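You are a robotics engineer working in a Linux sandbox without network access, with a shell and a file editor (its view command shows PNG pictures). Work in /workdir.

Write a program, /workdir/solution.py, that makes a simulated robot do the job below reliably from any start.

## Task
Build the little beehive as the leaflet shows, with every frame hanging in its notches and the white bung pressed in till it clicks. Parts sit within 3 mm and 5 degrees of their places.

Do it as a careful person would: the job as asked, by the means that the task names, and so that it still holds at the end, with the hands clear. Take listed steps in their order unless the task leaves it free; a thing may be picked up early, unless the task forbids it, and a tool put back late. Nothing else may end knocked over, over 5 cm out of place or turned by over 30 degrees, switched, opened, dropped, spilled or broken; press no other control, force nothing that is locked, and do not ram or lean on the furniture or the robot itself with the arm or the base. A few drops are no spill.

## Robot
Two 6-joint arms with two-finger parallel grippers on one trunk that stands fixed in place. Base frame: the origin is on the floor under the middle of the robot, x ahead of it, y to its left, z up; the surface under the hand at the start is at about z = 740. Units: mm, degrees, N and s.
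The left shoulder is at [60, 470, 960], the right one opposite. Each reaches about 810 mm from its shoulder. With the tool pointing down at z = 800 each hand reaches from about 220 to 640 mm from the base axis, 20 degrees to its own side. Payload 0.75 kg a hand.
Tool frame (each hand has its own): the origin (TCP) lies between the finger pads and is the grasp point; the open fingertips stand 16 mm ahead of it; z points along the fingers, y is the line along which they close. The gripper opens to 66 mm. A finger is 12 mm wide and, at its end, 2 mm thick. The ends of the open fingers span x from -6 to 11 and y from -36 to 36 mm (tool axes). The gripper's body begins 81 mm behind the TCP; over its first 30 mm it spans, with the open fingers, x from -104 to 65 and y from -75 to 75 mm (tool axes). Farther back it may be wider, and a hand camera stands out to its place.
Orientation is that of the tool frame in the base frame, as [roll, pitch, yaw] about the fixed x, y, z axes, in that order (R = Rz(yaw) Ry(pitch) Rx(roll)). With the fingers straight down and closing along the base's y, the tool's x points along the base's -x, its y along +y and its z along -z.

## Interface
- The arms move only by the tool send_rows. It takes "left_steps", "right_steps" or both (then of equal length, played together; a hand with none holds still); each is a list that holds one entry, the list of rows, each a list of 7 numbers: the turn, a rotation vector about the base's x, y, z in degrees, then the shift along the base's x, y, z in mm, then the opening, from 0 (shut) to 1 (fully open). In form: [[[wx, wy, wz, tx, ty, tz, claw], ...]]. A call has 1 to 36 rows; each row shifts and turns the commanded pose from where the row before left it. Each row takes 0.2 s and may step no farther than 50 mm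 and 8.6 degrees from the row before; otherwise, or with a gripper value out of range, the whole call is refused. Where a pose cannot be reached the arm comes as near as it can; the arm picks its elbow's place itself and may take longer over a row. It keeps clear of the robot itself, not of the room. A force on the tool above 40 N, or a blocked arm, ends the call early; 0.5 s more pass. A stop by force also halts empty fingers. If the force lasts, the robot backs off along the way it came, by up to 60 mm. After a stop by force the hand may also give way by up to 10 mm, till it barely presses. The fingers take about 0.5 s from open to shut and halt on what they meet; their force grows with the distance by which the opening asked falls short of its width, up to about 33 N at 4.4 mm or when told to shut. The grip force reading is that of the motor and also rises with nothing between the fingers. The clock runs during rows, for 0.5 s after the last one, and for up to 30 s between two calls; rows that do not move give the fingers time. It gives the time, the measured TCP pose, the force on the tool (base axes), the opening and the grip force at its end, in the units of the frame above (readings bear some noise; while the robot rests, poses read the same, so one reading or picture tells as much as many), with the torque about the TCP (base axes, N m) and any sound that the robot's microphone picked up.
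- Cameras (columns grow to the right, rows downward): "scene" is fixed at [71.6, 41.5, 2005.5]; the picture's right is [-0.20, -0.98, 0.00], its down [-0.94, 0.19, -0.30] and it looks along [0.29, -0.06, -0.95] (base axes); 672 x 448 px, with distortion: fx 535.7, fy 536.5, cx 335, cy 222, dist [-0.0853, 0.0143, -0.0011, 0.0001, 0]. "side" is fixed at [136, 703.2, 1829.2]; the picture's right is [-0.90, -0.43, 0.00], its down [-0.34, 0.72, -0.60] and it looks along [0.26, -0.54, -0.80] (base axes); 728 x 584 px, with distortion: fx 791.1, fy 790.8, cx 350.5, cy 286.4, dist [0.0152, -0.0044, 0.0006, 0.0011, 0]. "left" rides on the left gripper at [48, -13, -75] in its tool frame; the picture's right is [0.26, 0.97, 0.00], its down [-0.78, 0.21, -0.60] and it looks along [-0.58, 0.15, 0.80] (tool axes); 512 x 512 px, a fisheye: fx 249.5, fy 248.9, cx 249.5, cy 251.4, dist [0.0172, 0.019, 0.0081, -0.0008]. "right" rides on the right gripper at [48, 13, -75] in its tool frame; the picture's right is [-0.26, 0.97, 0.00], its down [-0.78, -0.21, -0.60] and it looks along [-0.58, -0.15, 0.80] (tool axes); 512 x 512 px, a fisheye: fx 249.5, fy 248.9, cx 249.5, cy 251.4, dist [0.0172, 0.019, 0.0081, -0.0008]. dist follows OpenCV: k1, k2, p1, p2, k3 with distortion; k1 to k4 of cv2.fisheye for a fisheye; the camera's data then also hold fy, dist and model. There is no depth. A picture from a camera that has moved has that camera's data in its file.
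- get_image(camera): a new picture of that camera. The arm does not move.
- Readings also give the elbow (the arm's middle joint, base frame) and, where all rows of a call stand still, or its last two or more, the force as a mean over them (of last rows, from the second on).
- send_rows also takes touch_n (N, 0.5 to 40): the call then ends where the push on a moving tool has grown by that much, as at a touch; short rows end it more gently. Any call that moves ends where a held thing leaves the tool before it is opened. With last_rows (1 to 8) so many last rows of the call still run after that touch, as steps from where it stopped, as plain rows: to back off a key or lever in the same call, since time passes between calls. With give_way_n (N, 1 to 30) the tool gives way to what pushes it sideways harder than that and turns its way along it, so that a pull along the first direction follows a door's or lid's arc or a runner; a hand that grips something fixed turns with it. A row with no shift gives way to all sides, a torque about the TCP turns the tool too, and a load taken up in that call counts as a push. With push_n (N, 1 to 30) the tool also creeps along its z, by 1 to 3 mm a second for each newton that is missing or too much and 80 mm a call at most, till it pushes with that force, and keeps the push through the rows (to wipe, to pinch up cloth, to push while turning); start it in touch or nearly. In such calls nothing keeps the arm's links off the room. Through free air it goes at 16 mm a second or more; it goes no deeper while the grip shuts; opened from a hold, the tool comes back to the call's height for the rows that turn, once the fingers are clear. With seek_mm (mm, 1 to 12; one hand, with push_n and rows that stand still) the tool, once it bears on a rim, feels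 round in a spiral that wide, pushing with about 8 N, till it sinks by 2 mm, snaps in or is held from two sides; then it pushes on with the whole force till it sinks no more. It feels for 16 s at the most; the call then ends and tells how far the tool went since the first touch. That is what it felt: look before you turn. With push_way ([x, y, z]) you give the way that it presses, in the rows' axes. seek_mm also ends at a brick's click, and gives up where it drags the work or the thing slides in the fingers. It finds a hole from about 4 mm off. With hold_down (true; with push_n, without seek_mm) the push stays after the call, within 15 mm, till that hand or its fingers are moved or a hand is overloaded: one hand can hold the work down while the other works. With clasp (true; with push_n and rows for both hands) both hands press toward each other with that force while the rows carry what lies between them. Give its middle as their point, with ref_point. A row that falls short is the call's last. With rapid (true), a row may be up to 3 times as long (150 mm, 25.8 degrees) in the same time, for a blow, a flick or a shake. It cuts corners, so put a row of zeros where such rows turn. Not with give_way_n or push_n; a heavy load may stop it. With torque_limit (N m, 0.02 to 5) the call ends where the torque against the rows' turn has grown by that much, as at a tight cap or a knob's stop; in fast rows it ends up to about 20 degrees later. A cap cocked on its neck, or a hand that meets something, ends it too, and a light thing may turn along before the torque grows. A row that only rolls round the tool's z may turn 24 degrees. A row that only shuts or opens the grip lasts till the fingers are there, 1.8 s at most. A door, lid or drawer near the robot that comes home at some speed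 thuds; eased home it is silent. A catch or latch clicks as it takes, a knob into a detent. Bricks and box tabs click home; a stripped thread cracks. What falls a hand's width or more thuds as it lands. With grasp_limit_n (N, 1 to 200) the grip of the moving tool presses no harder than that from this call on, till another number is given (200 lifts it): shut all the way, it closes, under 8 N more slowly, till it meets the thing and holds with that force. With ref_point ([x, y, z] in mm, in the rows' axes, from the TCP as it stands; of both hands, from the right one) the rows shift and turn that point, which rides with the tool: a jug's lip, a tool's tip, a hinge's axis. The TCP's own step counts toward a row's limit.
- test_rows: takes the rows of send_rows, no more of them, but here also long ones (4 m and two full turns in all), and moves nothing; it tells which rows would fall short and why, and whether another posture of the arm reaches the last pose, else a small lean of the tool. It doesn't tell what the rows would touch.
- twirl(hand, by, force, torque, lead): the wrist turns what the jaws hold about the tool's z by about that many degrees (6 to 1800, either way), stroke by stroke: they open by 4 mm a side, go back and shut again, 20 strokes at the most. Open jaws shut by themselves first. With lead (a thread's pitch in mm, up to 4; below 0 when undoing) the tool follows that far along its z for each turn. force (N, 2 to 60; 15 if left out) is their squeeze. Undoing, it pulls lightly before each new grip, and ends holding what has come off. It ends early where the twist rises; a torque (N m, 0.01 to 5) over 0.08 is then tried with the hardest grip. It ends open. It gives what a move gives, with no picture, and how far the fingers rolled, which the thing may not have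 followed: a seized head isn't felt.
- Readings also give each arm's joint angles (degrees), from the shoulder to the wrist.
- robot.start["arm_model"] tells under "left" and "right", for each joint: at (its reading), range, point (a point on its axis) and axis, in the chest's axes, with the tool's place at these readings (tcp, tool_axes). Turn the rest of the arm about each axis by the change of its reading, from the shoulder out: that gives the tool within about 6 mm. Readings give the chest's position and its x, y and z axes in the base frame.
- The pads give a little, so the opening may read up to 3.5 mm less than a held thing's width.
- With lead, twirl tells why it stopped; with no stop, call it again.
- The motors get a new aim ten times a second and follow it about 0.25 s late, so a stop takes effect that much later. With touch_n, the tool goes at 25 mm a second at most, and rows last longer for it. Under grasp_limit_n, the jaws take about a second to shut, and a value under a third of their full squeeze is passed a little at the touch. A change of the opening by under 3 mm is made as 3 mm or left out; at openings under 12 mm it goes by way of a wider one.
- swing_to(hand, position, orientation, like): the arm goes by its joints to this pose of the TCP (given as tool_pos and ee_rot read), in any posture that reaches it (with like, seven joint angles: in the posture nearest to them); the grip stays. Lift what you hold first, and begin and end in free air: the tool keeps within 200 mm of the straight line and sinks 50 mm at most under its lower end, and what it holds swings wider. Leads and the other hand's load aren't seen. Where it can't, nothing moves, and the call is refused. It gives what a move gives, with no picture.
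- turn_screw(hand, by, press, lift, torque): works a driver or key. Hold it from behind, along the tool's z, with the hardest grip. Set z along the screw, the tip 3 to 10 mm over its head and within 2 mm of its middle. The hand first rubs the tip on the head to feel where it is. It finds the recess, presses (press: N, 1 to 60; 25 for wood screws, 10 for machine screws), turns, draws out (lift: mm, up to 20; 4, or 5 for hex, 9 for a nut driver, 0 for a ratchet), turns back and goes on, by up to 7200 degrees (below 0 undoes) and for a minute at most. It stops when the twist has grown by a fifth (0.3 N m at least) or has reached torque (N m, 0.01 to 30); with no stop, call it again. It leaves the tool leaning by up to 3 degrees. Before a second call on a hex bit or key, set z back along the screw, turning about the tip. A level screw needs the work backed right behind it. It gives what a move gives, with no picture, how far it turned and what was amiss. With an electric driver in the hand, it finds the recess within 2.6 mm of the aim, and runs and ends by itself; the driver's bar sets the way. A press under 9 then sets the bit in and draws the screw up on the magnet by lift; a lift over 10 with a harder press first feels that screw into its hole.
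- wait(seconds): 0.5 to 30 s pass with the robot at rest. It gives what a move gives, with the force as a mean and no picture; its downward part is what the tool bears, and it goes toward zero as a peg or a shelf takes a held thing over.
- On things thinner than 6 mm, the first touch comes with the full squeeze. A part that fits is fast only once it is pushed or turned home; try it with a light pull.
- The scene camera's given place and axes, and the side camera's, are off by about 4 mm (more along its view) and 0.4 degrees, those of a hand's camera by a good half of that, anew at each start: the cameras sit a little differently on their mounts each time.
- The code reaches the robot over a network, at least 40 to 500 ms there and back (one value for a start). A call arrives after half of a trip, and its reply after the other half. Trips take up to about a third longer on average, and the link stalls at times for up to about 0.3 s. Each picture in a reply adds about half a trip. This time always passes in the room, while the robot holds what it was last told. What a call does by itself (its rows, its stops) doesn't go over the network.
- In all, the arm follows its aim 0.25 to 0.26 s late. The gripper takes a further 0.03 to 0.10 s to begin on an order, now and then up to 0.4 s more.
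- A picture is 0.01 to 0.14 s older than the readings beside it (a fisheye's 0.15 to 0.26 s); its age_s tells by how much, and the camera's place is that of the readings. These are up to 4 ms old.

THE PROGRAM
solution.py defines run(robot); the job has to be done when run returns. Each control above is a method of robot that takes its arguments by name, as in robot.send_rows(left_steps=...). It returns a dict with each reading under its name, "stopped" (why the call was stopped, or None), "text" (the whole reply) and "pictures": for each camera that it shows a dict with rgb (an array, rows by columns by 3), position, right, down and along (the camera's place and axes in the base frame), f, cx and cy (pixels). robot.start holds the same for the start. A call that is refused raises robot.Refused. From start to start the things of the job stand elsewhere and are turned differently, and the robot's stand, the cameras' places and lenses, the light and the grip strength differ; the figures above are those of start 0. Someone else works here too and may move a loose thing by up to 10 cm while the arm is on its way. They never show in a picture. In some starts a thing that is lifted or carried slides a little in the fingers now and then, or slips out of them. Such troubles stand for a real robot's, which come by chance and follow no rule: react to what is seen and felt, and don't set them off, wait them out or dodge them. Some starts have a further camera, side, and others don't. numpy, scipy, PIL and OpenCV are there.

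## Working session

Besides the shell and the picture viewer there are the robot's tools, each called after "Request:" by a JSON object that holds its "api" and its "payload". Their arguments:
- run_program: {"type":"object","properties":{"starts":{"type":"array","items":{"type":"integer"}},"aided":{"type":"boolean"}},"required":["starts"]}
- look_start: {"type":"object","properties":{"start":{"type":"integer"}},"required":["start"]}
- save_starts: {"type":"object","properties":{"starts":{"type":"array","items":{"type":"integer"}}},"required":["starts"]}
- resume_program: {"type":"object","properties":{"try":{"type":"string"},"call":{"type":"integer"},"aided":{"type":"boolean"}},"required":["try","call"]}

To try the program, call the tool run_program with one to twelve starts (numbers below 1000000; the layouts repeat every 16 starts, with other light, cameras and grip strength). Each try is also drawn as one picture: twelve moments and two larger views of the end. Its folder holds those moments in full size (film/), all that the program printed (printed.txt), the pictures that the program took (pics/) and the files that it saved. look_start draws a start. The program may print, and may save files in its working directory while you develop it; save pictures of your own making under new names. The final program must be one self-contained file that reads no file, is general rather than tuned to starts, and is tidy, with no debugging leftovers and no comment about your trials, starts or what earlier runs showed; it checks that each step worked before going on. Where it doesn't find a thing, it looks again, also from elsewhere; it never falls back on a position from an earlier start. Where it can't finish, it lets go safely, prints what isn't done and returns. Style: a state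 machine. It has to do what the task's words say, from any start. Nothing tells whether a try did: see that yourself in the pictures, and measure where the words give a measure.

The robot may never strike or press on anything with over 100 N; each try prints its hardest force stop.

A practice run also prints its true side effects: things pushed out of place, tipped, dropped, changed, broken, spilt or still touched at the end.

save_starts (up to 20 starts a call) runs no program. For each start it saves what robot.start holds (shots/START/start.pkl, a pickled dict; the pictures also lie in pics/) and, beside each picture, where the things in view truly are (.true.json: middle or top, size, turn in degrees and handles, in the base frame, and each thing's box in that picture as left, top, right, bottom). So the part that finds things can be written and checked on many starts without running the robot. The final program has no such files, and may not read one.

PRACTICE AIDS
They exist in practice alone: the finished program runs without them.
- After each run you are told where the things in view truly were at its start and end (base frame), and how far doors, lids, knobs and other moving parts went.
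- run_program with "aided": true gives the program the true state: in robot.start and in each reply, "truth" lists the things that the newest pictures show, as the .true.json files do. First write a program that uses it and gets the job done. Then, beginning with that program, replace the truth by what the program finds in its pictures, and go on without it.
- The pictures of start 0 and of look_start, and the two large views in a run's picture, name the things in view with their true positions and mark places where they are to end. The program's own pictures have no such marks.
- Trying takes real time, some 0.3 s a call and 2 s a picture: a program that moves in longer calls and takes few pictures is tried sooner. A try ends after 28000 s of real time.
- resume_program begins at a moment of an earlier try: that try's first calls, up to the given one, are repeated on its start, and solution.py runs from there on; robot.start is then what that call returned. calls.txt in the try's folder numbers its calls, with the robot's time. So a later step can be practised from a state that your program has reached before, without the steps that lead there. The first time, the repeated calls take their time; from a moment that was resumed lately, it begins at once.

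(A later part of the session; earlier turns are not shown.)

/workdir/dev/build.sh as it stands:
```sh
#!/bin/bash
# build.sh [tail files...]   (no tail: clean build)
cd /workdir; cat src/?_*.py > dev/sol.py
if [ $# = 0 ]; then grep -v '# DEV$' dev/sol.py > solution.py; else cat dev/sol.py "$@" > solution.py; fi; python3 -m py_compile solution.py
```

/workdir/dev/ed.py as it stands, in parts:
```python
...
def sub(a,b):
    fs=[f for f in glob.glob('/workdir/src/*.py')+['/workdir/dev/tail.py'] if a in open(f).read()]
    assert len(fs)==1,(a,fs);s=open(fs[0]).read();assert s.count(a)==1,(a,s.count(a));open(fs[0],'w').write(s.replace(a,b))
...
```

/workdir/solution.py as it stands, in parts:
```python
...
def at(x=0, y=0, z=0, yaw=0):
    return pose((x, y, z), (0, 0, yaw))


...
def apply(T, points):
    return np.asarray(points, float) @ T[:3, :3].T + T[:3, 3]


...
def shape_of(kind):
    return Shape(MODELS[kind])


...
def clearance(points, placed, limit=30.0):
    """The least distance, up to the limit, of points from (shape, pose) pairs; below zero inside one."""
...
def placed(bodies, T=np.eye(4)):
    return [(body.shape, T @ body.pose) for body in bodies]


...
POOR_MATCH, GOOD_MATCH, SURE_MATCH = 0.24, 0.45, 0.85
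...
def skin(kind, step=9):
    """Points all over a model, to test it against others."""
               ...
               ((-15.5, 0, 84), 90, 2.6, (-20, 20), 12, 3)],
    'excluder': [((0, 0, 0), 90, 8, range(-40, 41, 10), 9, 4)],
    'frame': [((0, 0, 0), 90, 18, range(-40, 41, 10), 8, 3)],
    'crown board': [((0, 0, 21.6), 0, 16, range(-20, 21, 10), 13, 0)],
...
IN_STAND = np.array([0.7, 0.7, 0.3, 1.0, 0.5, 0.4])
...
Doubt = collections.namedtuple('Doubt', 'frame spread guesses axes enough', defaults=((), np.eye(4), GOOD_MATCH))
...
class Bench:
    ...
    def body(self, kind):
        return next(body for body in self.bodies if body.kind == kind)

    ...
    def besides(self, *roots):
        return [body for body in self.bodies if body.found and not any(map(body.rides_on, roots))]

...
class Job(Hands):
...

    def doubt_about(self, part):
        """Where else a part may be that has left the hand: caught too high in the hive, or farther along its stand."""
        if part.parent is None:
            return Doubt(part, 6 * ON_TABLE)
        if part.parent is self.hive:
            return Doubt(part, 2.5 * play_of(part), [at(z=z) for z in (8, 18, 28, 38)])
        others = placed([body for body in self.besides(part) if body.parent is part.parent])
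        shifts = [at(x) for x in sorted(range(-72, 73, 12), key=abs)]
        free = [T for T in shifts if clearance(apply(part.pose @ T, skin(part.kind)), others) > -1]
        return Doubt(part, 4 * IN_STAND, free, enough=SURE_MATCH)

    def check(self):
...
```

```bash
cd /workdir; cat src/d_sight.py | sed -n 95,314p
```

```text
        cv2.fillConvexPoly(self.hidden, hull, 1)
        cv2.polylines(self.hidden, [hull], True, 1, 4)

    def reveal_beside(self, centres, radius):
        """Ahead of a hand's own fingertips, what is dark can be the robot only toward these balls."""
        beside = np.zeros_like(self.hidden)
        ahead = beside[:int(self.centre[1] - 0.3 * self.focal[1])]
        cv2.circle(ahead, np.int32(self.centre), int(1.1 * self.focal[0]), 1, -1)
        for pixel, distance in zip(self.project(centres), norm(centres, axis=1)):
            cv2.circle(beside, np.int32(pixel), int(1.3 * self.focal[0] * radius / distance), 0, -1)
        self.hidden &= 1 - beside

    def rays(self, pixels):
        flat = ((np.asarray(pixels, float) - self.centre) / self.focal).reshape(-1, 1, 2)
        flat = (cv2.fisheye if self.fisheye else cv2).undistortPoints(flat, np.eye(3), self.distortion)[:, 0]
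        return unit(np.c_[flat, np.ones(len(flat))])

    def shows(self, points):
        """Which of these points (camera axes) fall in the picture and beside the robot."""
        pixels = self.project(points)
        column, row = np.clip(pixels, 0, self.size - 1).astype(int).T
        inside = ((pixels > 4) & (pixels < self.size - 5)).all(1) & (unit(points)[:, 2] > 0.35)
        return inside & (self.hidden[row, column] == 0)


# ---------------------------------------------------------------------------------------------------- edge matching

class Edges:
    """Sample points on the edges that a picture should show, and the evidence for them along their normals."""

    def __init__(self, picture, poses, body, line, points, tangents, sides):
        self.picture, self.body, self.sides = picture, body, sides
        self.pixel = picture.project(points)
        self.along = unit(picture.project(points + 0.1 * tangents) - self.pixel)
        self.normal = self.along[:, ::-1] * (-1, 1)
        slope = np.stack([((picture.project(points + 0.01 * e) - self.pixel) * self.normal).sum(1) * 100
                          for e in np.eye(3)], 1)
        self.share = np.where(sides[0] != sides[1], 1.0, 0.35)
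        self.blur = np.hypot(1, 0.3 * norm(slope, axis=1))
        line = line * len(poses) + body
        crowd = np.bincount(line, self.share)[line]     # samples on one edge have that edge's fault in common
        self.weight = self.share / (self.blur ** 2 + crowd * (1 + (slope ** 2).sum(1)) / 16)
        self.shift = np.zeros((len(body), 6 * len(poses)))      # pixels per small motion of each body
        motion = np.c_[slope, np.radians(np.cross(points, slope))]
        for i, T in enumerate(poses):
            self.shift[body == i, 6 * i:6 * i + 6] = motion[body == i] @ adjoint(T)

    @classmethod
    def of(cls, picture, bodies):
        view = placed(bodies, inverse(picture.camera.pose))
        samples = []
        for i, (shape, T) in enumerate(view):
            points, tangents = apply(T, shape.edge), shape.tangent @ T[:3, :3].T
            pixels_per_mm = picture.focal[0] * norm(np.cross(points, tangents), axis=1) / (points ** 2).sum(1)
            keep = np.flatnonzero(shape.rank < shape.EDGE_STEP * pixels_per_mm / (4 if picture.fisheye else 2.5))
            keep = keep[picture.shows(points[keep])]
            samples.append((np.full(len(keep), i), shape.line[keep], points[keep], tangents[keep]))
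        body, line, points, tangents = map(np.concatenate, zip(*samples))
        rays = unit(points)
        aside = np.cross(rays, tangents)
        seen = (cast(rays, view)[0] > norm(points, axis=1) - 0.8) & (norm(aside, axis=1) > 0.15)
        body, line, points, tangents, rays, aside = (v[seen] for v in (body, line, points, tangents, rays, unit(aside)))
        hits = [cast(unit(rays + side / picture.focal[0] * aside), view)[1:] for side in (-1.2, 1.2)]
        owner, material, face = np.array(hits).transpose(1, 0, 2)
        keep = ((material[0] != material[1]) | (face[0] != face[1])) & (owner == body).any(0)
        poses = [T for _, T in view]
        return cls(picture, poses, body[keep], line[keep], points[keep], tangents[keep], material[:, keep])

    def scan(self, reach, masked=True):
        """Measures, every half pixel up to reach on both sides, the contrast and how like the edge it looks."""
        steps = np.arange(-reach - 2, reach + 2.01, 0.5)
        line = self.pixel[:, None] + steps[:, None] * self.normal[:, None]
        logs = sum(cv2.remap(self.picture.logs, np.float32(line + off * self.along[:, None]), None, cv2.INTER_CUBIC,
                             borderMode=cv2.BORDER_REPLICATE) for off in (-1.3, 0, 1.3)) / 3
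        change = (logs[:, 6:-2] - logs[:, 2:-6]) / 2
        self.steps = steps[4:-4]
        self.contrast = np.sqrt(change.mean(2) ** 2 + 6 * change.var(2))
        bins, table = colour_bin(logs), rough_likeness()
        suits = table[self.sides[0][:, None], bins[:, :-8]] * table[self.sides[1][:, None], bins[:, 8:]]
        self.evidence = self.contrast ** 2 / (self.contrast ** 2 + 0.045 ** 2) * (0.15 + 0.85 * suits)
        if masked:
            self.evidence *= cv2.remap(self.picture.hidden, np.float32(line[:, 4:-4]), None, cv2.INTER_NEAREST) == 0

    def search(self, rows, start, modes, rng):
        """The mix of modes (pixels per sample, unit prior) that lays these samples best on the evidence."""
        spread = np.sqrt((modes ** 2).sum(1).mean())
        if spread < 1.2:
            return np.zeros(modes.shape[1])
        every = slice(None, None, len(rows) // 500 + 1)
        rows, start, modes = rows[every], start[every], modes[every]
        evidence = self.evidence[rows] - ndimage.uniform_filter1d(self.evidence[rows], 41, 1)
        mean, scatter = np.zeros(modes.shape[1]), 1.5 * np.eye(modes.shape[1])
        for blur in np.geomspace(np.clip(spread, 2, 6), 1.5, 6):
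            mixes = rng.multivariate_normal(mean, scatter, 600, check_valid='ignore')
            index = np.clip((mixes @ modes.T + start - self.steps[0]) * 2 + 0.5, 0, len(self.steps) - 1).astype(int)
            score = ndimage.gaussian_filter1d(evidence, blur, 1)[np.arange(len(rows)), index] @ self.share[rows]
            best = mixes[np.argsort(0.003 * (mixes ** 2).sum(1) - score / (self.share[rows].sum() + 10))[:25]]
            mean, scatter = best.mean(0), 1.2 * np.cov(best.T)
        return best[0]

    def nearest(self, expected, width):
        """For each sample the offset of the likeliest contrast peak near the expected one, and its evidence."""
        c = self.contrast
        peak = (c[:, 1:-1] > c[:, :-2]) & (c[:, 1:-1] >= c[:, 2:])
        worth = peak * self.evidence[:, 1:-1]
        pull = np.exp(-0.5 * ((self.steps[1:-1] - expected[:, None]) / width[:, None]) ** 2)
        i, j = np.arange(len(c)), (worth * c[:, 1:-1] ** 0.3 * pull).argmax(1)
        before, top, after = c[i, j], c[i, j + 1], c[i, j + 2]
        fraction = np.clip((after - before) / (2 * top - before - after + 1e-9), -1, 1)
        return self.steps[j + 1] + 0.25 * fraction, worth[i, j]

    def fit(self, prior, motion, origin, widths):
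        """Robust fit of the bodies' motions. Gives them, their information, and each body's samples and match."""
        count = len(prior) // 6
        expected = np.bincount(self.body, self.share, count)
        trusted = np.ones(count)
        unsure = np.zeros(len(self.body))
        for width in widths:
            width = np.hypot(width, 3 * unsure)
            offset, worth = self.nearest(self.shift @ (motion - origin), width)
            offset += self.shift @ origin
            for _ in range(3):
                miss = 2 * (offset - self.shift @ motion) / width
                weight = trusted[self.body] * self.weight * worth / (1 + miss ** 2) ** 2
                information = self.shift.T @ (self.shift * weight[:, None])
                shrink = np.eye(len(prior)) + prior @ information
                motion = np.linalg.solve(shrink, prior @ self.shift.T @ (weight * offset))
            unsure = np.sqrt((self.shift @ np.linalg.solve(shrink, prior) * self.shift).sum(1))
            agrees = np.minimum(2 * worth, 1) * self.share * (abs(offset - self.shift @ motion) < self.blur)
            match = np.bincount(self.body, agrees, count) / np.maximum(expected, 1)
            trusted = np.interp(match, (POOR_MATCH + 0.08, GOOD_MATCH), (0, 1)) * (expected >= 8)
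        return motion, information, expected * (expected >= 8), match * (expected >= 8)


POOR_MATCH, GOOD_MATCH, SURE_MATCH = 0.24, 0.45, 0.85
FINGER_OUTLINE = (((-13.7, 36.6, -15), (-1.5, 32.9, 15.8)), ((-1.5, 32.9, 15.8), (8.4, 33.1, 15.7)),
                  ((7.9, 37.1, 15), (12.5, 46.8, -8)))


def root_of(covariance):
    values, vectors = np.linalg.eigh(covariance)
    return vectors * np.sqrt(np.maximum(values, 1e-10))


def model_error(frame, camera):
    """The covariance of what small faults of a model do to its pose in a picture."""
    size = norm(np.ptp(frame.shape.bounds, axis=0)) if isinstance(frame, Body) else 340
    distance = np.r_[1.3 / size * (inverse(frame.pose) @ camera.pose)[:3, 3], 0, 0, 0]
    return np.diag(np.repeat((0.14, 27 / size), 3) ** 2) + np.outer(distance, distance)


class Sighting:
    """Brings the belief in line with one picture of some frames."""

    def __init__(self, picture, frames):
        self.picture, self.frames, self.belief = picture, frames, picture.camera.belief
        self.eye = picture.camera.motion()
        self.rows = np.vstack([adjoint(inverse(f.pose)) @ (f.motion() - self.eye) for f in frames])
        self.gain = self.belief.covariance @ self.rows.T
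        self.prior = self.rows @ self.gain + linalg.block_diag(*(model_error(f, picture.camera) for f in frames))
        self.applied = np.zeros(len(self.gain))

    def adopt(self, motion, information=None):
        change = self.gain @ np.linalg.solve(self.prior, motion)
        self.belief.correct(change - self.applied)
        self.applied = change
        if information is not None:
            learnt = np.linalg.solve(np.eye(len(motion)) + information @ self.prior, information)
            P = self.belief.covariance - self.gain @ learnt @ self.gain.T
            self.belief.covariance = (P + P.T) / 2

    def rough_motion(self, edges, rng):
        """Searches first for the camera's error, which all bodies share, then for each body's own."""
        P = self.belief.covariance
        eye = adjoint(inverse(self.picture.camera.pose)) @ self.eye
        shared = np.linalg.solve(root_of(eye @ P @ eye.T), eye @ self.gain).T
        own = self.prior - shared @ shared.T
        motion = shared @ edges.search(np.arange(len(edges.body)), np.zeros(len(edges.body)), edges.shift @ shared, rng)
        for i in np.flatnonzero(np.bincount(edges.body) > 12):
            rows, part = np.flatnonzero(edges.body == i), slice(6 * i, 6 * i + 6)
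            modes = root_of(own[part, part])
            motion[part] += modes @ edges.search(rows, edges.shift[rows] @ motion, edges.shift[rows, part] @ modes, rng)
        return motion

    def match_bodies(self, rng):
        for body in self.frames:
            body.shown = body.match = 0
        edges = Edges.of(self.picture, self.frames)
        if len(edges.body) < 12:
            return
        spread = np.sqrt(np.percentile((edges.shift @ self.prior * edges.shift).sum(1), 98))
        edges.scan(int(np.clip(3 * spread + 4, 8, 45)))
        motion = self.rough_motion(edges, rng)
        motion = edges.fit(self.prior, motion, 0 * motion, (3, 2))[0]
        self.adopt(motion)
        edges = Edges.of(self.picture, self.frames)
        if len(edges.body) < 12:
            return self.adopt(0 * motion)
        edges.scan(5)
        motion, information, *counts = edges.fit(self.prior, motion, self.rows @ self.applied, (2, 1.5, 1.5))
        self.adopt(motion, information)
        for body, shown, match in zip(self.frames, *counts):
            body.shown, body.match = shown, match

    def match_fingers(self, rng):
        """Finds how a hand's camera sits, from the outline of the fully open fingers."""
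        T = inverse(self.picture.camera.local)
        lines = np.array([np.array(line)[::side] * (1, side, 1) for side in (1, -1) for line in FINGER_OUTLINE])
        points = np.linspace(lines[:, 0], lines[:, 1], 12)[2:-2].reshape(-1, 3)
        tangents = np.tile(unit(lines[:, 1] - lines[:, 0]), (8, 1))
        sides = np.repeat([[BACKGROUND], [MATERIALS.index('robot')]], len(points), 1)
        rows, zeros = np.arange(len(points)), np.zeros(len(points), int)
        edges = Edges(self.picture, [T], zeros, rows, apply(T, points), tangents @ T[:3, :3].T, sides)
        edges.scan(25, masked=False)
        modes = root_of(self.prior)
        motion = modes @ edges.search(rows, zeros, edges.shift @ modes, rng)
        motion, information, _, (match,) = edges.fit(self.prior, motion, 0 * motion, (3, 2))
        if match > 0.7:
            self.adopt(motion, information / 4)
        return match > 0.7
```

```bash
cd /workdir/dev; export OMP_NUM_THREADS=1 OPENBLAS_NUM_THREADS=1; cat ed.py; python3 - <<'E'
from ed import *
sub("""    'excluder': [((0, 0, 0), 90, 8, range(-40, 41, 10), 9, 4)],
    'frame': [((0, 0, 0), 90, 18, range(-40, 41, 10), 8, 3)],""","""    'excluder': [((0, 0, 0), 90, 8, range(-40, 41, 10), 10.5, 3)],
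    'frame': [((0, 0, 0), 90, 18, range(-40, 41, 10), 10, 2)],""")
sub("""    def doubt_about(self, part):
""","""    def is_free(self, part, T):
        \"\"\"Whether a part could be at a pose, for all the others that share its stand.\"\"\"
        others = placed([body for body in self.besides(part) if part.parent and body.parent is part.parent])
        return clearance(apply(T, skin(part.kind)), others) > -1

    def doubt_about(self, part):
""")
sub("""        others = placed([body for body in self.besides(part) if body.parent is part.parent])
        shifts = [at(x) for x in sorted(range(-72, 73, 12), key=abs)]
        free = [T for T in shifts if clearance(apply(part.pose @ T, skin(part.kind)), others) > -1]
        return Doubt(part, 4 * IN_STAND, free, enough=SURE_MATCH)
""","""        shifts = [at(x) for x in sorted(range(-72, 73, 12), key=abs)]
        return Doubt(part, 4 * IN_STAND, [T for T in shifts if self.is_free(part, part.pose @ T)], enough=SURE_MATCH)
""")
E
cd /workdir; python3 - <<'E'
import solution as S,numpy as np
for dx in (0,0.3,1,2,4,8,12,16,18): print(dx,S.clearance(S.apply(S.at(dx),S.skin('frame')),[(S.shape_of('frame'),np.eye(4))]))
E
```

```text
import glob
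def sub(a,b):
    fs=[f for f in glob.glob('/workdir/src/*.py')+['/workdir/dev/tail.py'] if a in open(f).read()]
    assert len(fs)==1,(a,fs);s=open(fs[0]).read();assert s.count(a)==1,(a,s.count(a));open(fs[0],'w').write(s.replace(a,b))
def cut(a,b,new):
    fs=[f for f in glob.glob('/workdir/src/*.py')+['/workdir/dev/tail.py'] if a in open(f).read()]
    assert len(fs)==1,(a,fs);s=open(fs[0]).read();assert s.count(a)==1,(a,s.count(a));i=s.index(a);j=s.index(b,i+1) if b else len(s);open(fs[0],'w').write(s[:i]+new+s[j:])
0 -3.552713678800501e-15
0.3 -0.30000000000000004
1 -1.0
2 -2.0
4 -3.552713678800501e-15
8 -3.552713678800501e-15
12 -3.552713678800501e-15
16 0.0
18 0.0
```

```bash
cd /workdir/dev; export OMP_NUM_THREADS=1 OPENBLAS_NUM_THREADS=1; cp /tmp/src_042/k_job.py ../src/k_job.py; python3 - <<'E'
from ed import *
sub("skin(part.kind)), others) > -1]","skin(part.kind)), others) > 1]")
E
diff -r /tmp/src_042 ../src; nproc; ./build.sh dev/tail.py; head -30 sim.py
```

```text
diff -r /tmp/src_042/g_grips.py ../src/g_grips.py
82,83c82,83
<     'excluder': [((0, 0, 0), 90, 8, range(-40, 41, 10), 9, 4)],
<     'frame': [((0, 0, 0), 90, 18, range(-40, 41, 10), 8, 3)],
---
>     'excluder': [((0, 0, 0), 90, 8, range(-40, 41, 10), 10.5, 3)],
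>     'frame': [((0, 0, 0), 90, 18, range(-40, 41, 10), 10, 2)],
diff -r /tmp/src_042/k_job.py ../src/k_job.py
330c330
<         free = [T for T in shifts if clearance(apply(part.pose @ T, skin(part.kind)), others) > -1]
---
>         free = [T for T in shifts if clearance(apply(part.pose @ T, skin(part.kind)), others) > 1]
1
"""kinematic dry run of the whole job: sim.py layouts..."""
import sys,os,pickle,time,multiprocessing as mp,traceback
sys.path[:0]=['/workdir','/workdir/dev'];os.makedirs('/tmp/sim',exist_ok=True);os.chdir('/workdir/dev')
import fit0
os.chdir('/tmp/sim')
import solution as S
from solution import *
os.chdir('/workdir/dev')
KIND={'side':'side wall','end':'end wall','entrance':'entrance wall','crown':'crown board'}
LEAF=[(741,-156,-8),(742,10,-4),(721,-3,4),(683,-54,9),(699,-123,-7),(718,-39,-1),(712,110,2),(804,-63,1),(732,-91,2),(749,89,9),(752,87,-6),(727,-57,16),(742,-120,12),(692,-24,1),(722,-50,1),(761,17,-2)]
def seg(a,b,n=8): return np.linspace(a,b,n)
class Fake:
    class Refused(Exception): pass
    def __init__(s,n): s.start=pickle.load(open(f'../shots/{n%32}/start.pkl','rb'));s.r={k:v for k,v in s.start.items() if k!='pictures'};s.r['stopped']=None;s.r['text']='';s.C={};s.q={};s.n=0;s.t=0;s.truth=None;s.hits={}
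    def out(s,h):
        T=pose(SHOULDER[h])@links(s.q[h])[-1];s.r[h+'_tool_pos']=T[:3,3];s.r[h+'_ee_rot']=Rotation.from_matrix(T[:3,:3]).as_euler('xyz',degrees=True);s.n+=1;return dict(s.r)
    def swing_to(s,hand,position,orientation,like):
        s.C[hand]=pose(position,Rotation.from_euler('xyz',orientation,degrees=True).as_rotvec(degrees=True));s.q[hand]=joints_for(inverse(pose(SHOULDER[hand]))@s.C[hand]);return s.out(hand)
    def send_rows(s,**kw):
        h='left' if 'left_steps' in kw else 'right';J=s.J;arm=[a for a in J.arms if a.side==h][0];rows=kw[h+'_steps'][0]
        B=J.besides(arm.tool);o=J.other(arm);OL=[pose(SHOULDER[o.side])@L for L in links(s.q[o.side])]
        for row in rows:
            p=s.C[h][:3,3]+row[3:6];s.C[h]=pose(turn=row[:3])@s.C[h];s.C[h][:3,3]=p;s.t+=.2
            od=joints_for(inverse(pose(SHOULDER[h]))@s.C[h]);dn,up=arm.leads(s.q[h])-arm.learnt-arm.drift;s.q[h]=np.clip(s.q[h],od-up,od-dn)
            L=[pose(SHOULDER[h])@L for L in links(s.q[h])];P=apply(L[-1],hand_skin(round(max(arm.opening,arm.width))))
            hit=lambda k,c:s.hits.__setitem__(k,min(s.hits.get(k,99),round(c)))
            if clearance(P,placed(B),0)<-1:
                for b in B:
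                    c=clearance(P,placed([b]),0)
                    if c<-1: hit(f'{s.state}:{J.part and J.part.kind}:hand-{b.kind}',c)
```

```bash
cd /workdir/dev; export OMP_NUM_THREADS=1 OPENBLAS_NUM_THREADS=1; timeout 575 python3 sim.py 0 1 2 3 4 5 6 7 8 9 10 11 12 13 14 15 2>&1 | cut -c1-260 | tail -50
```

```text
0: 14 done t944 cpu50 SET_ASIDE
     HITS {'press:bung:hand-bung': -6}
1: 14 done t849 cpu39 DRAW_NEAR
     HITS {'press:bung:hand-bung': -6}
2: 14 done t995 cpu63 SET_ASIDE DRAW_NEAR
     HITS {'press:bung:hand-bung': -7}
3: 14 done t785 cpu31 
     HITS {'press:bung:hand-bung': -6}
4: 14 done t840 cpu34 
     HITS {'press:bung:hand-bung': -6}
5: 14 done t869 cpu32 
     HITS {'press:bung:hand-bung': -7}
6: 14 done t844 cpu30 
     HITS {'press:bung:hand-bung': -6}
7: 14 done t1067 cpu51 DRAW_NEAR
     HITS {'press:bung:hand-bung': -7}
8: 14 done t862 cpu32 
     HITS {'press:bung:hand-bung': -6}
9: 14 done t884 cpu30 DRAW_NEAR
     HITS {'press:bung:hand-bung': -6}
10: 14 done t816 cpu29 
     HITS {'press:bung:hand-bung': -7}
11: 14 done t882 cpu34 
     HITS {'press:bung:hand-bung': -6}
12: 14 done t930 cpu162 SET_ASIDE
     HITS {'press:bung:hand-bung': -7}
13: 14 done t834 cpu31 DRAW_NEAR
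     HITS {'press:bung:hand-bung': -7}
14: 14 done t928 cpu37 SET_ASIDE
     HITS {'press:bung:hand-bung': -6}
15: 14 done t919 cpu56 
     HITS {'press:bung:hand-bung': -7}
```

Request:
{"api": "run_program", "payload": {"starts": [264,265,266,267,268,269,270,271,272,273,274,276]}}

```text
start 264: the program ran to its end; ended at 1337 s after 881 calls; force stops 0; side effects: none; picture: runs/043_start264/film.png
truly, at the start (base frame, mm): hive floor middle [538.0, -3.0, 809.0], turned -90.0 degrees; notched side wall middle [570.0, 350.0, 798.0], turned -82.0 degrees; notched side wall middle [621.0, 357.0, 798.0], turned -82.0 degrees; end wall middle [527.0, 276.0, 798.0], turned -82.0 degrees; entrance wall middle [505.0, 410.0, 798.0], turned -82.0 degrees; wax frame middle [388.0, 371.0, 808.0], turned -96.0 degrees; wax frame middle [383.0, 327.0, 808.0], turned -96.0 degrees; wax frame middle [378.0, 284.0, 808.0], turned -96.0 degrees; wax frame middle [374.0, 240.0, 808.0], turned -96.0 degrees; queen excluder middle [369.0, 196.0, 802.0], turned -96.0 degrees; candy feeder middle [374.0, -111.0, 782.0], turned 173.0 degrees; entrance gate middle [386.0, 56.0, 770.0], turned -105.0 degrees; crown board middle [363.0, -338.0, 751.0], turned 88.0 degrees; hive roof middle [574.0, -363.0, 768.0], turned -72.0 degrees; feed hole bung middle [658.0, 115.0, 750.0], turned -129.0 degrees; small parts block middle [389.0, 27.0, 753.0], turned -105.0 degrees
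truly, at the end (base frame, mm): hive floor middle [512.0, -8.0, 809.0], turned -100.0 degrees; notched side wall middle [570.0, -37.0, 802.0], turned -100.0 degrees; notched side wall middle [448.0, -17.0, 802.0], turned -100.0 degrees; end wall middle [490.0, -133.0, 802.0], turned -10.0 degrees; entrance wall middle [528.0, 81.0, 802.0], turned 170.0 degrees; wax frame middle [524.0, 49.0, 809.0], turned -99.0 degrees; wax frame middle [518.0, 15.0, 809.0], turned -99.0 degrees; wax frame middle [512.0, -17.0, 809.0], turned -99.0 degrees; wax frame middle [505.0, -50.0, 809.0], turned -99.0 degrees; queen excluder middle [501.0, -74.0, 803.0], turned -99.0 degrees; candy feeder middle [496.0, -103.0, 794.0], turned -100.0 degrees; crown board middle [510.0, -27.0, 863.0], turned -100.0 degrees; hive roof middle [510.0, -28.0, 876.0], turned 80.0 degrees; frame cradle middle [378.0, 284.0, 791.0], turned -96.0 degrees
The hive is built.

start 265: the program ran to its end; ended at 461 s after 167 calls; force stops 0; side effects: none; picture: runs/043_start265/film.png
truly, at the start (base frame, mm): hive floor middle [537.0, -11.0, 809.0], turned -123.0 degrees; notched side wall middle [575.0, 317.0, 798.0], turned -77.0 degrees; notched side wall middle [625.0, 329.0, 798.0], turned -77.0 degrees; end wall middle [540.0, 239.0, 798.0], turned -77.0 degrees; entrance wall middle [505.0, 371.0, 798.0], turned -77.0 degrees; wax frame middle [353.0, 382.0, 808.0], turned -89.0 degrees; wax frame middle [354.0, 338.0, 808.0], turned -89.0 degrees; wax frame middle [354.0, 294.0, 808.0], turned -89.0 degrees; wax frame middle [354.0, 250.0, 808.0], turned -89.0 degrees; queen excluder middle [355.0, 206.0, 802.0], turned -89.0 degrees; candy feeder middle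 [354.0, -105.0, 782.0], turned -14.0 degrees; entrance gate middle [330.0, 99.0, 770.0], turned -91.0 degrees; crown board middle [398.0, -336.0, 751.0], turned -96.0 degrees; hive roof middle [605.0, -332.0, 768.0], turned -86.0 degrees; feed hole bung middle [293.0, -152.0, 750.0], turned -6.0 degrees; frame cradle middle [354.0, 294.0, 791.0], turned -89.0 degrees
truly, at the end (base frame, mm): hive floor middle [539.0, 82.0, 809.0], turned 155.0 degrees; notched side wall middle [597.0, 341.0, 797.0], turned -77.0 degrees; notched side wall middle [632.0, 331.0, 798.0], turned -77.0 degrees; end wall middle [540.0, 239.0, 798.0], turned -77.0 degrees; entrance wall middle [505.0, 371.0, 798.0], turned -77.0 degrees; wax frame middle [353.0, 382.0, 808.0], turned -89.0 degrees; wax frame middle [354.0, 338.0, 808.0], turned -89.0 degrees; wax frame middle [354.0, 294.0, 808.0], turned -89.0 degrees; wax frame middle [354.0, 250.0, 808.0], turned -89.0 degrees; queen excluder middle [355.0, 206.0, 802.0], turned -89.0 degrees; candy feeder middle [354.0, -105.0, 782.0], turned -14.0 degrees; entrance gate middle [330.0, 99.0, 770.0], turned -91.0 degrees; crown board middle [398.0, -336.0, 751.0], turned -96.0 degrees; hive roof middle [605.0, -332.0, 768.0], turned -86.0 degrees; feed hole bung middle [293.0, -152.0, 750.0], turned -6.0 degrees; frame cradle middle [354.0, 294.0, 791.0], turned -89.0 degrees
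Setback: the left arm stopped: stopped in row 12 (left hand): the held thing left the tool; the commanded pose is now the measured one
Setback: the side wall is nowhere to be seen
Setback: the side wall is nowhere to be seen
Not fitted: side wall, side wall, end wall, entrance wall, gate, feeder, excluder, frame, frame, frame, frame, crown board, bung, roof

start 266: the program ran to its end; ended at 1330 s after 823 calls; force stops 0; side effects: none; picture: runs/043_start266/film.png
truly, at the start (base frame, mm): hive floor middle [565.0, 0.0, 809.0], turned -112.0 degrees; notched side wall middle [597.0, 335.0, 798.0], turned -78.0 degrees; notched side wall middle [648.0, 346.0, 798.0], turned -78.0 degrees; end wall middle [560.0, 258.0, 798.0], turned -78.0 degrees; entrance wall middle [528.0, 390.0, 798.0], turned -78.0 degrees; wax frame middle [360.0, 446.0, 808.0], turned -78.0 degrees; wax frame middle [369.0, 403.0, 808.0], turned -78.0 degrees; wax frame middle [379.0, 360.0, 808.0], turned -78.0 degrees; wax frame middle [388.0, 317.0, 808.0], turned -78.0 degrees; queen excluder middle [397.0, 274.0, 802.0], turned -78.0 degrees; candy feeder middle [363.0, -122.0, 782.0], turned 69.0 degrees; entrance gate middle [363.0, 114.0, 770.0], turned -105.0 degrees; crown board middle [401.0, -416.0, 751.0], turned 87.0 degrees; hive roof middle [586.0, -324.0, 768.0], turned -89.0 degrees; feed hole bung middle [400.0, -198.0, 750.0], turned -97.0 degrees; frame cradle middle [379.0, 360.0, 791.0], turned -78.0 degrees
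truly, at the end (base frame, mm): hive floor middle [480.0, 64.0, 809.0], turned -99.0 degrees; notched side wall middle [538.0, 34.0, 802.0], turned -99.0 degrees; notched side wall middle [415.0, 53.0, 802.0], turned -99.0 degrees; end wall middle [459.0, -62.0, 802.0], turned -9.0 degrees; entrance wall middle [494.0, 153.0, 802.0], turned 171.0 degrees; wax frame middle [490.0, 120.0, 809.0], turned -99.0 degrees; wax frame middle [484.0, 88.0, 809.0], turned -99.0 degrees; wax frame middle [478.0, 53.0, 809.0], turned -98.0 degrees; wax frame middle [472.0, 20.0, 809.0], turned -99.0 degrees; queen excluder middle [468.0, -5.0, 803.0], turned -99.0 degrees; candy feeder middle [464.0, -32.0, 794.0], turned 81.0 degrees; entrance gate middle [496.0, 166.0, 778.0], turned 171.0 degrees; crown board middle [476.0, 43.0, 863.0], turned -99.0 degrees; hive roof middle [476.0, 45.0, 876.0], turned 80.0 degrees; frame cradle middle [379.0, 360.0, 791.0], turned -78.0 degrees
Setback: the roof is not where it was
The hive is built.

start 267: the program ran to its end; ended at 1722 s after 936 calls; force stops 0; side effects: none; picture: runs/043_start267/film.png
truly, at the start (base frame, mm): hive floor middle [539.0, -76.0, 809.0], turned -88.0 degrees; notched side wall middle [559.0, 253.0, 798.0], turned -84.0 degrees; notched side wall middle [611.0, 259.0, 798.0], turned -84.0 degrees; end wall middle [515.0, 180.0, 798.0], turned -84.0 degrees; entrance wall middle [496.0, 315.0, 798.0], turned -84.0 degrees; wax frame middle [373.0, 365.0, 808.0], turned -92.0 degrees; wax frame middle [372.0, 321.0, 808.0], turned -92.0 degrees; wax frame middle [370.0, 277.0, 808.0], turned -92.0 degrees; wax frame middle [369.0, 233.0, 808.0], turned -92.0 degrees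; queen excluder middle [368.0, 189.0, 802.0], turned -92.0 degrees; candy feeder middle [355.0, -133.0, 782.0], turned 13.0 degrees; entrance gate middle [378.0, 35.0, 770.0], turned -92.0 degrees; crown board middle [369.0, -429.0, 751.0], turned -82.0 degrees; hive roof middle [569.0, -453.0, 768.0], turned 81.0 degrees; feed hole bung middle [344.0, -275.0, 750.0], turned 102.0 degrees; small parts block middle [388.0, 8.0, 753.0], turned -92.0 degrees
truly, at the end (base frame, mm): hive floor middle [513.0, -38.0, 809.0], turned -119.0 degrees; notched side wall middle [558.0, -84.0, 802.0], turned -119.0 degrees; notched side wall middle [449.0, -25.0, 802.0], turned -119.0 degrees; end wall middle [452.0, -149.0, 802.0], turned -29.0 degrees; entrance wall middle [556.0, 42.0, 802.0], turned 152.0 degrees; wax frame middle [542.0, 13.0, 809.0], turned -119.0 degrees; wax frame middle [525.0, -16.0, 809.0], turned -119.0 degrees; wax frame middle [509.0, -46.0, 809.0], turned -119.0 degrees; wax frame middle [492.0, -75.0, 809.0], turned -119.0 degrees; queen excluder middle [481.0, -97.0, 803.0], turned -119.0 degrees; candy feeder middle [466.0, -124.0, 794.0], turned 61.0 degrees; entrance gate middle [562.0, 54.0, 778.0], turned 152.0 degrees; crown board middle [504.0, -55.0, 863.0], turned -119.0 degrees; hive roof middle [504.0, -55.0, 876.0], turned 61.0 degrees; feed hole bung middle [468.0, -122.0, 862.0], turned -101.0 degrees
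Setback: the left arm stopped: stopped in row 8 (left hand): the held thing left the tool; the commanded pose is now the measured one
Setback: the left arm stopped: stopped in row 7 (left hand): the held thing left the tool; the commanded pose is now the measured one
The hive is built.

start 268: the program ran to its end; ended at 1525 s after 876 calls; force stops 0; side effects: none; picture: runs/043_start268/film.png
truly, at the start (base frame, mm): hive floor middle [563.0, -114.0, 809.0], turned -95.0 degrees; notched side wall middle [601.0, 224.0, 798.0], turned -92.0 degrees; notched side wall middle [653.0, 222.0, 798.0], turned -92.0 degrees; end wall middle [547.0, 158.0, 798.0], turned -92.0 degrees; entrance wall middle [548.0, 294.0, 798.0], turned -92.0 degrees; wax frame middle [374.0, 315.0, 808.0], turned -84.0 degrees; wax frame middle [379.0, 271.0, 808.0], turned -84.0 degrees; wax frame middle [384.0, 228.0, 808.0], turned -84.0 degrees; wax frame middle [389.0, 184.0, 808.0], turned -84.0 degrees; queen excluder middle [393.0, 140.0, 802.0], turned -84.0 degrees; candy feeder middle [436.0, -195.0, 782.0], turned -176.0 degrees; entrance gate middle [313.0, -62.0, 770.0], turned -91.0 degrees; crown board middle [399.0, -403.0, 751.0], turned -87.0 degrees; hive roof middle [604.0, -433.0, 768.0], turned -91.0 degrees; feed hole bung middle [431.0, -49.0, 750.0], turned -78.0 degrees; small parts block middle [323.0, -89.0, 753.0], turned -91.0 degrees
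truly, at the end (base frame, mm): hive floor middle [538.0, -55.0, 809.0], turned -107.0 degrees; notched side wall middle [591.0, -93.0, 802.0], turned -108.0 degrees; notched side wall middle [473.0, -55.0, 802.0], turned -108.0 degrees; end wall middle [500.0, -176.0, 802.0], turned 163.0 degrees; entrance wall middle [566.0, 32.0, 802.0], turned 163.0 degrees; wax frame middle [544.0, -31.0, 809.0], turned -108.0 degrees; wax frame middle [536.0, -64.0, 809.0], turned -108.0 degrees; wax frame middle [525.0, -96.0, 809.0], turned -108.0 degrees; queen excluder middle [519.0, -121.0, 803.0], turned -108.0 degrees; candy feeder middle [510.0, -147.0, 794.0], turned -108.0 degrees; entrance gate middle [571.0, 45.0, 778.0], turned 163.0 degrees; crown board middle [533.0, -73.0, 863.0], turned -107.0 degrees; hive roof middle [533.0, -73.0, 876.0], turned -107.0 degrees; feed hole bung middle [510.0, -146.0, 862.0], turned -51.0 degrees
The hive is built.

start 269: the program ran to its end; ended at 1229 s after 768 calls; force stops 0; side effects: none; picture: runs/043_start269/film.png
truly, at the start (base frame, mm): hive floor middle [477.0, -13.0, 809.0], turned -87.0 degrees; notched side wall middle [559.0, 341.0, 798.0], turned -98.0 degrees; notched side wall middle [611.0, 334.0, 798.0], turned -98.0 degrees; end wall middle [498.0, 282.0, 798.0], turned -98.0 degrees; entrance wall middle [514.0, 417.0, 798.0], turned -98.0 degrees; wax frame middle [358.0, 418.0, 808.0], turned -84.0 degrees; wax frame middle [363.0, 374.0, 808.0], turned -84.0 degrees; wax frame middle [367.0, 331.0, 808.0], turned -84.0 degrees; wax frame middle [372.0, 287.0, 808.0], turned -84.0 degrees; queen excluder middle [377.0, 243.0, 802.0], turned -84.0 degrees; candy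 feeder middle [325.0, -109.0, 782.0], turned 168.0 degrees; entrance gate middle [314.0, 82.0, 770.0], turned -91.0 degrees; crown board middle [428.0, -415.0, 751.0], turned -103.0 degrees; hive roof middle [623.0, -385.0, 768.0], turned 90.0 degrees; feed hole bung middle [600.0, -65.0, 750.0], turned 21.0 degrees; small parts block middle [324.0, 55.0, 753.0], turned -91.0 degrees
truly, at the end (base frame, mm): hive floor middle [449.0, 69.0, 809.0], turned -95.0 degrees; notched side wall middle [509.0, 44.0, 802.0], turned -95.0 degrees; notched side wall middle [385.0, 54.0, 802.0], turned -95.0 degrees; end wall middle [438.0, -58.0, 802.0], turned -5.0 degrees; entrance wall middle [457.0, 159.0, 802.0], turned 175.0 degrees; wax frame middle [453.0, 127.0, 809.0], turned -95.0 degrees; wax frame middle [452.0, 92.0, 809.0], turned -95.0 degrees; wax frame middle [448.0, 58.0, 809.0], turned -95.0 degrees; wax frame middle [445.0, 26.0, 809.0], turned -95.0 degrees; queen excluder middle [442.0, 1.0, 803.0], turned -95.0 degrees; candy feeder middle [441.0, -27.0, 794.0], turned 85.0 degrees; entrance gate middle [459.0, 173.0, 778.0], turned 175.0 degrees; crown board middle [448.0, 49.0, 863.0], turned -95.0 degrees; hive roof middle [448.0, 48.0, 876.0], turned 85.0 degrees; feed hole bung middle [442.0, -26.0, 862.0], turned 36.0 degrees; frame cradle middle [367.0, 331.0, 791.0], turned -84.0 degrees
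The hive is built.

start 270: the program ran to its end; ended at 1410 s after 829 calls; force stops 0; side effects: none; picture: runs/043_start270/film.png
truly, at the start (base frame, mm): hive floor middle [567.0, -21.0, 809.0], turned 88.0 degrees; notched side wall middle [585.0, 338.0, 798.0], turned -87.0 degrees; notched side wall middle [637.0, 340.0, 798.0], turned -87.0 degrees; end wall middle [536.0, 267.0, 798.0], turned -87.0 degrees; entrance wall middle [525.0, 403.0, 798.0], turned -87.0 degrees; wax frame middle [408.0, 393.0, 808.0], turned -101.0 degrees; wax frame middle [399.0, 349.0, 808.0], turned -101.0 degrees; wax frame middle [391.0, 306.0, 808.0], turned -101.0 degrees; wax frame middle [383.0, 263.0, 808.0], turned -101.0 degrees; queen excluder middle [375.0, 220.0, 802.0], turned -101.0 degrees; candy feeder middle [314.0, -96.0, 782.0], turned -174.0 degrees; entrance gate middle [403.0, 105.0, 770.0], turned -120.0 degrees; crown board middle [357.0, -321.0, 751.0], turned -89.0 degrees; hive roof middle [573.0, -337.0, 768.0], turned -101.0 degrees; feed hole bung middle [435.0, -148.0, 750.0], turned 139.0 degrees; frame cradle middle [391.0, 306.0, 791.0], turned -101.0 degrees
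truly, at the end (base frame, mm): hive floor middle [518.0, 44.0, 809.0], turned -100.0 degrees; notched side wall middle [576.0, 13.0, 802.0], turned -100.0 degrees; notched side wall middle [454.0, 34.0, 802.0], turned -100.0 degrees; end wall middle [496.0, -82.0, 802.0], turned -10.0 degrees; entrance wall middle [534.0, 133.0, 802.0], turned 170.0 degrees; wax frame middle [529.0, 99.0, 809.0], turned -100.0 degrees; wax frame middle [522.0, 66.0, 809.0], turned -100.0 degrees; wax frame middle [516.0, 33.0, 809.0], turned -99.0 degrees; wax frame middle [510.0, 0.0, 809.0], turned -99.0 degrees; queen excluder middle [506.0, -25.0, 803.0], turned -100.0 degrees; candy feeder middle [501.0, -53.0, 794.0], turned -100.0 degrees; entrance gate middle [537.0, 146.0, 778.0], turned 170.0 degrees; crown board middle [516.0, 24.0, 863.0], turned -100.0 degrees; hive roof middle [516.0, 24.0, 876.0], turned -100.0 degrees; feed hole bung middle [503.0, -51.0, 862.0], turned -30.0 degrees; frame cradle middle [391.0, 306.0, 791.0], turned -101.0 degrees
Setback: the crown board is not where it was
The hive is built.

start 271: the program ran to its end; ended at 1438 s after 864 calls; force stops 0; side effects: none; picture: runs/043_start271/film.png
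truly, at the start (base frame, mm): hive floor middle [537.0, -51.0, 809.0], turned -3.0 degrees; notched side wall middle [584.0, 314.0, 798.0], turned -106.0 degrees; notched side wall middle [634.0, 300.0, 798.0], turned -106.0 degrees; end wall middle [515.0, 263.0, 798.0], turned -106.0 degrees; entrance wall middle [549.0, 395.0, 798.0], turned -106.0 degrees; wax frame middle [366.0, 415.0, 808.0], turned -88.0 degrees; wax frame middle [367.0, 371.0, 808.0], turned -88.0 degrees; wax frame middle [369.0, 327.0, 808.0], turned -88.0 degrees; wax frame middle [371.0, 283.0, 808.0], turned -88.0 degrees; queen excluder middle [373.0, 239.0, 802.0], turned -88.0 degrees; candy feeder middle [326.0, -112.0, 782.0], turned 16.0 degrees; entrance gate middle [323.0, 138.0, 770.0], turned -80.0 degrees; crown board middle [355.0, -337.0, 751.0], turned -95.0 degrees; hive roof middle [599.0, -363.0, 768.0], turned 26.0 degrees; feed hole bung middle [497.0, 78.0, 750.0], turned 95.0 degrees; small parts block middle [338.0, 113.0, 753.0], turned -80.0 degrees
truly, at the end (base frame, mm): hive floor middle [405.0, -32.0, 809.0], turned 2.0 degrees; notched side wall middle [423.0, 31.0, 802.0], turned 2.0 degrees; notched side wall middle [429.0, -93.0, 802.0], turned 2.0 degrees; end wall middle [532.0, -27.0, 802.0], turned -88.0 degrees; entrance wall middle [314.0, -35.0, 802.0], turned -88.0 degrees; wax frame middle [348.0, -35.0, 809.0], turned -177.0 degrees; wax frame middle [382.0, -34.0, 809.0], turned -177.0 degrees; wax frame middle [416.0, -31.0, 809.0], turned -177.0 degrees; queen excluder middle [474.0, -29.0, 803.0], turned -178.0 degrees; candy feeder middle [503.0, -27.0, 794.0], turned 2.0 degrees; entrance gate middle [301.0, -35.0, 778.0],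 turned -88.0 degrees; crown board middle [426.0, -32.0, 863.0], turned 2.0 degrees; hive roof middle [425.0, -31.0, 876.0], turned 2.0 degrees; feed hole bung middle [501.0, -28.0, 862.0], turned 121.0 degrees; frame cradle middle [369.0, 327.0, 791.0], turned -88.0 degrees
The hive is built.

start 272: the program ran to its end; ended at 1705 s after 960 calls; force stops 0; side effects: none; picture: runs/043_start272/film.png
truly, at the start (base frame, mm): hive floor middle [544.0, -142.0, 809.0], turned -170.0 degrees; notched side wall middle [572.0, 195.0, 798.0], turned -84.0 degrees; notched side wall middle [624.0, 200.0, 798.0], turned -84.0 degrees; end wall middle [527.0, 123.0, 798.0], turned -84.0 degrees; entrance wall middle [510.0, 258.0, 798.0], turned -84.0 degrees; wax frame middle [383.0, 355.0, 808.0], turned -84.0 degrees; wax frame middle [387.0, 311.0, 808.0], turned -84.0 degrees; wax frame middle [391.0, 267.0, 808.0], turned -84.0 degrees; wax frame middle [396.0, 224.0, 808.0], turned -84.0 degrees; queen excluder middle [400.0, 180.0, 802.0], turned -84.0 degrees; candy feeder middle [353.0, -162.0, 782.0], turned -1.0 degrees; entrance gate middle [317.0, 52.0, 770.0], turned -80.0 degrees; crown board middle [364.0, -383.0, 751.0], turned -86.0 degrees; hive roof middle [581.0, -421.0, 768.0], turned 85.0 degrees; feed hole bung middle [479.0, 6.0, 750.0], turned -103.0 degrees; small parts block middle [332.0, 27.0, 753.0], turned -80.0 degrees
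truly, at the end (base frame, mm): hive floor middle [407.0, -108.0, 809.0], turned 7.0 degrees; notched side wall middle [421.0, -44.0, 802.0], turned 7.0 degrees; notched side wall middle [434.0, -167.0, 802.0], turned 7.0 degrees; end wall middle [534.0, -93.0, 802.0], turned -83.0 degrees; entrance wall middle [316.0, -118.0, 802.0], turned -83.0 degrees; wax frame middle [383.0, -110.0, 809.0], turned -174.0 degrees; wax frame middle [417.0, -107.0, 809.0], turned -174.0 degrees; wax frame middle [450.0, -102.0, 809.0], turned -174.0 degrees; queen excluder middle [475.0, -100.0, 803.0], turned -174.0 degrees; candy feeder middle [504.0, -98.0, 794.0], turned 6.0 degrees; entrance gate middle [303.0, -120.0, 778.0], turned -83.0 degrees; crown board middle [427.0, -105.0, 863.0], turned 7.0 degrees; hive roof middle [428.0, -106.0, 876.0], turned -173.0 degrees; feed hole bung middle [503.0, -97.0, 862.0], turned -64.0 degrees
The hive is built.

start 273: the program ran to its end; ended at 1220 s after 786 calls; force stops 0; side effects: none; picture: runs/043_start273/film.png
truly, at the start (base frame, mm): hive floor middle [559.0, -46.0, 809.0], turned -83.0 degrees; notched side wall middle [590.0, 296.0, 798.0], turned -103.0 degrees; notched side wall middle [641.0, 284.0, 798.0], turned -103.0 degrees; end wall middle [524.0, 242.0, 798.0], turned -103.0 degrees; entrance wall middle [551.0, 375.0, 798.0], turned -103.0 degrees; wax frame middle [395.0, 413.0, 808.0], turned -92.0 degrees; wax frame middle [393.0, 369.0, 808.0], turned -92.0 degrees; wax frame middle [392.0, 325.0, 808.0], turned -92.0 degrees; wax frame middle [390.0, 281.0, 808.0], turned -92.0 degrees; queen excluder middle [388.0, 237.0, 802.0], turned -92.0 degrees; candy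 feeder middle [327.0, -138.0, 782.0], turned -38.0 degrees; entrance gate middle [389.0, 110.0, 770.0], turned -90.0 degrees; crown board middle [446.0, -362.0, 751.0], turned -87.0 degrees; hive roof middle [664.0, -368.0, 768.0], turned 89.0 degrees; feed hole bung middle [358.0, -38.0, 750.0], turned 113.0 degrees; frame cradle middle [392.0, 325.0, 791.0], turned -92.0 degrees
truly, at the end (base frame, mm): hive floor middle [515.0, 28.0, 809.0], turned -97.0 degrees; notched side wall middle [574.0, 1.0, 802.0], turned -97.0 degrees; notched side wall middle [451.0, 17.0, 802.0], turned -97.0 degrees; end wall middle [499.0, -98.0, 802.0], turned -7.0 degrees; entrance wall middle [527.0, 118.0, 802.0], turned 173.0 degrees; wax frame middle [523.0, 87.0, 809.0], turned -97.0 degrees; wax frame middle [517.0, 53.0, 809.0], turned -97.0 degrees; wax frame middle [514.0, 18.0, 809.0], turned -98.0 degrees; wax frame middle [508.0, -15.0, 809.0], turned -97.0 degrees; queen excluder middle [507.0, -39.0, 803.0], turned -97.0 degrees; candy feeder middle [503.0, -69.0, 794.0], turned -98.0 degrees; entrance gate middle [528.0, 131.0, 778.0], turned 173.0 degrees; crown board middle [514.0, 9.0, 863.0], turned -97.0 degrees; hive roof middle [514.0, 8.0, 876.0], turned 83.0 degrees; feed hole bung middle [504.0, -67.0, 862.0], turned 165.0 degrees; frame cradle middle [391.0, 325.0, 791.0], turned -92.0 degrees
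The hive is built.

start 274: the program ran to its end; ended at 1570 s after 863 calls; force stops 0; side effects: none; picture: runs/043_start274/film.png
truly, at the start (base frame, mm): hive floor middle [566.0, -108.0, 809.0], turned -90.0 degrees; notched side wall middle [549.0, 217.0, 798.0], turned -92.0 degrees; notched side wall middle [601.0, 215.0, 798.0], turned -92.0 degrees; end wall middle [495.0, 150.0, 798.0], turned -92.0 degrees; entrance wall middle [495.0, 286.0, 798.0], turned -92.0 degrees; wax frame middle [356.0, 319.0, 808.0], turned -86.0 degrees; wax frame middle [359.0, 275.0, 808.0], turned -86.0 degrees; wax frame middle [362.0, 231.0, 808.0], turned -86.0 degrees; wax frame middle [365.0, 187.0, 808.0], turned -86.0 degrees; queen excluder middle [368.0, 143.0, 802.0], turned -86.0 degrees; candy feeder middle [427.0, 5.0, 782.0], turned -14.0 degrees; entrance gate middle [315.0, -48.0, 770.0], turned -78.0 degrees; crown board middle [450.0, -450.0, 751.0], turned -67.0 degrees; hive roof middle [685.0, -490.0, 768.0], turned -92.0 degrees; feed hole bung middle [410.0, -192.0, 750.0], turned 35.0 degrees; frame cradle middle [362.0, 231.0, 791.0], turned -86.0 degrees
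truly, at the end (base frame, mm): hive floor middle [509.0, -31.0, 809.0], turned 17.0 degrees; notched side wall middle [510.0, 34.0, 802.0], turned 17.0 degrees; notched side wall middle [547.0, -85.0, 802.0], turned 17.0 degrees; end wall middle [630.0, 6.0, 802.0], turned -73.0 degrees; entrance wall middle [421.0, -58.0, 802.0], turned -73.0 degrees; wax frame middle [454.0, -49.0, 809.0], turned -163.0 degrees; wax frame middle [487.0, -38.0, 809.0], turned -163.0 degrees; wax frame middle [520.0, -28.0, 809.0], turned -163.0 degrees; wax frame middle [550.0, -17.0, 809.0], turned -163.0 degrees; queen excluder middle [574.0, -11.0, 803.0], turned -163.0 degrees; candy feeder middle [603.0, -5.0, 794.0], turned -163.0 degrees; entrance gate middle [408.0, -61.0, 778.0], turned -73.0 degrees; crown board middle [528.0, -25.0, 863.0], turned 17.0 degrees; hive roof middle [528.0, -26.0, 876.0], turned -163.0 degrees; feed hole bung middle [600.0, -2.0, 862.0], turned -20.0 degrees
The hive is built.

start 276: the program ran to its end; ended at 1367 s after 787 calls; force stops 0; side effects: none; picture: runs/043_start276/film.png
truly, at the start (base frame, mm): hive floor middle [453.0, -60.0, 809.0], turned -96.0 degrees; notched side wall middle [544.0, 282.0, 798.0], turned -90.0 degrees; notched side wall middle [596.0, 282.0, 798.0], turned -90.0 degrees; end wall middle [492.0, 214.0, 798.0], turned -90.0 degrees; entrance wall middle [488.0, 350.0, 798.0], turned -90.0 degrees; wax frame middle [357.0, 411.0, 808.0], turned -81.0 degrees; wax frame middle [364.0, 368.0, 808.0], turned -81.0 degrees; wax frame middle [370.0, 324.0, 808.0], turned -81.0 degrees; wax frame middle [377.0, 281.0, 808.0], turned -81.0 degrees; queen excluder middle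 [384.0, 237.0, 802.0], turned -81.0 degrees; candy feeder middle [615.0, -144.0, 782.0], turned -19.0 degrees; entrance gate middle [291.0, 70.0, 770.0], turned -103.0 degrees; crown board middle [333.0, -414.0, 751.0], turned -99.0 degrees; hive roof middle [549.0, -406.0, 768.0], turned -95.0 degrees; feed hole bung middle [626.0, 51.0, 750.0], turned 5.0 degrees; small parts block middle [295.0, 41.0, 753.0], turned -103.0 degrees
truly, at the end (base frame, mm): hive floor middle [399.0, -41.0, 809.0], turned -108.0 degrees; notched side wall middle [451.0, -80.0, 802.0], turned -108.0 degrees; notched side wall middle [333.0, -41.0, 802.0], turned -108.0 degrees; end wall middle [359.0, -162.0, 802.0], turned -18.0 degrees; entrance wall middle [427.0, 45.0, 802.0], turned 162.0 degrees; wax frame middle [417.0, 13.0, 809.0], turned -108.0 degrees; wax frame middle [406.0, -19.0, 809.0], turned -108.0 degrees; wax frame middle [395.0, -51.0, 809.0], turned -108.0 degrees; wax frame middle [385.0, -83.0, 809.0], turned -108.0 degrees; queen excluder middle [377.0, -106.0, 803.0], turned -108.0 degrees; candy feeder middle [369.0, -134.0, 794.0], turned -108.0 degrees; entrance gate middle [431.0, 58.0, 778.0], turned 162.0 degrees; crown board middle [392.0, -61.0, 863.0], turned -108.0 degrees; hive roof middle [393.0, -60.0, 876.0], turned -108.0 degrees; frame cradle middle [370.0, 324.0, 791.0], turned -81.0 degrees
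Setback: the bung is not where it was
The hive is built.
```

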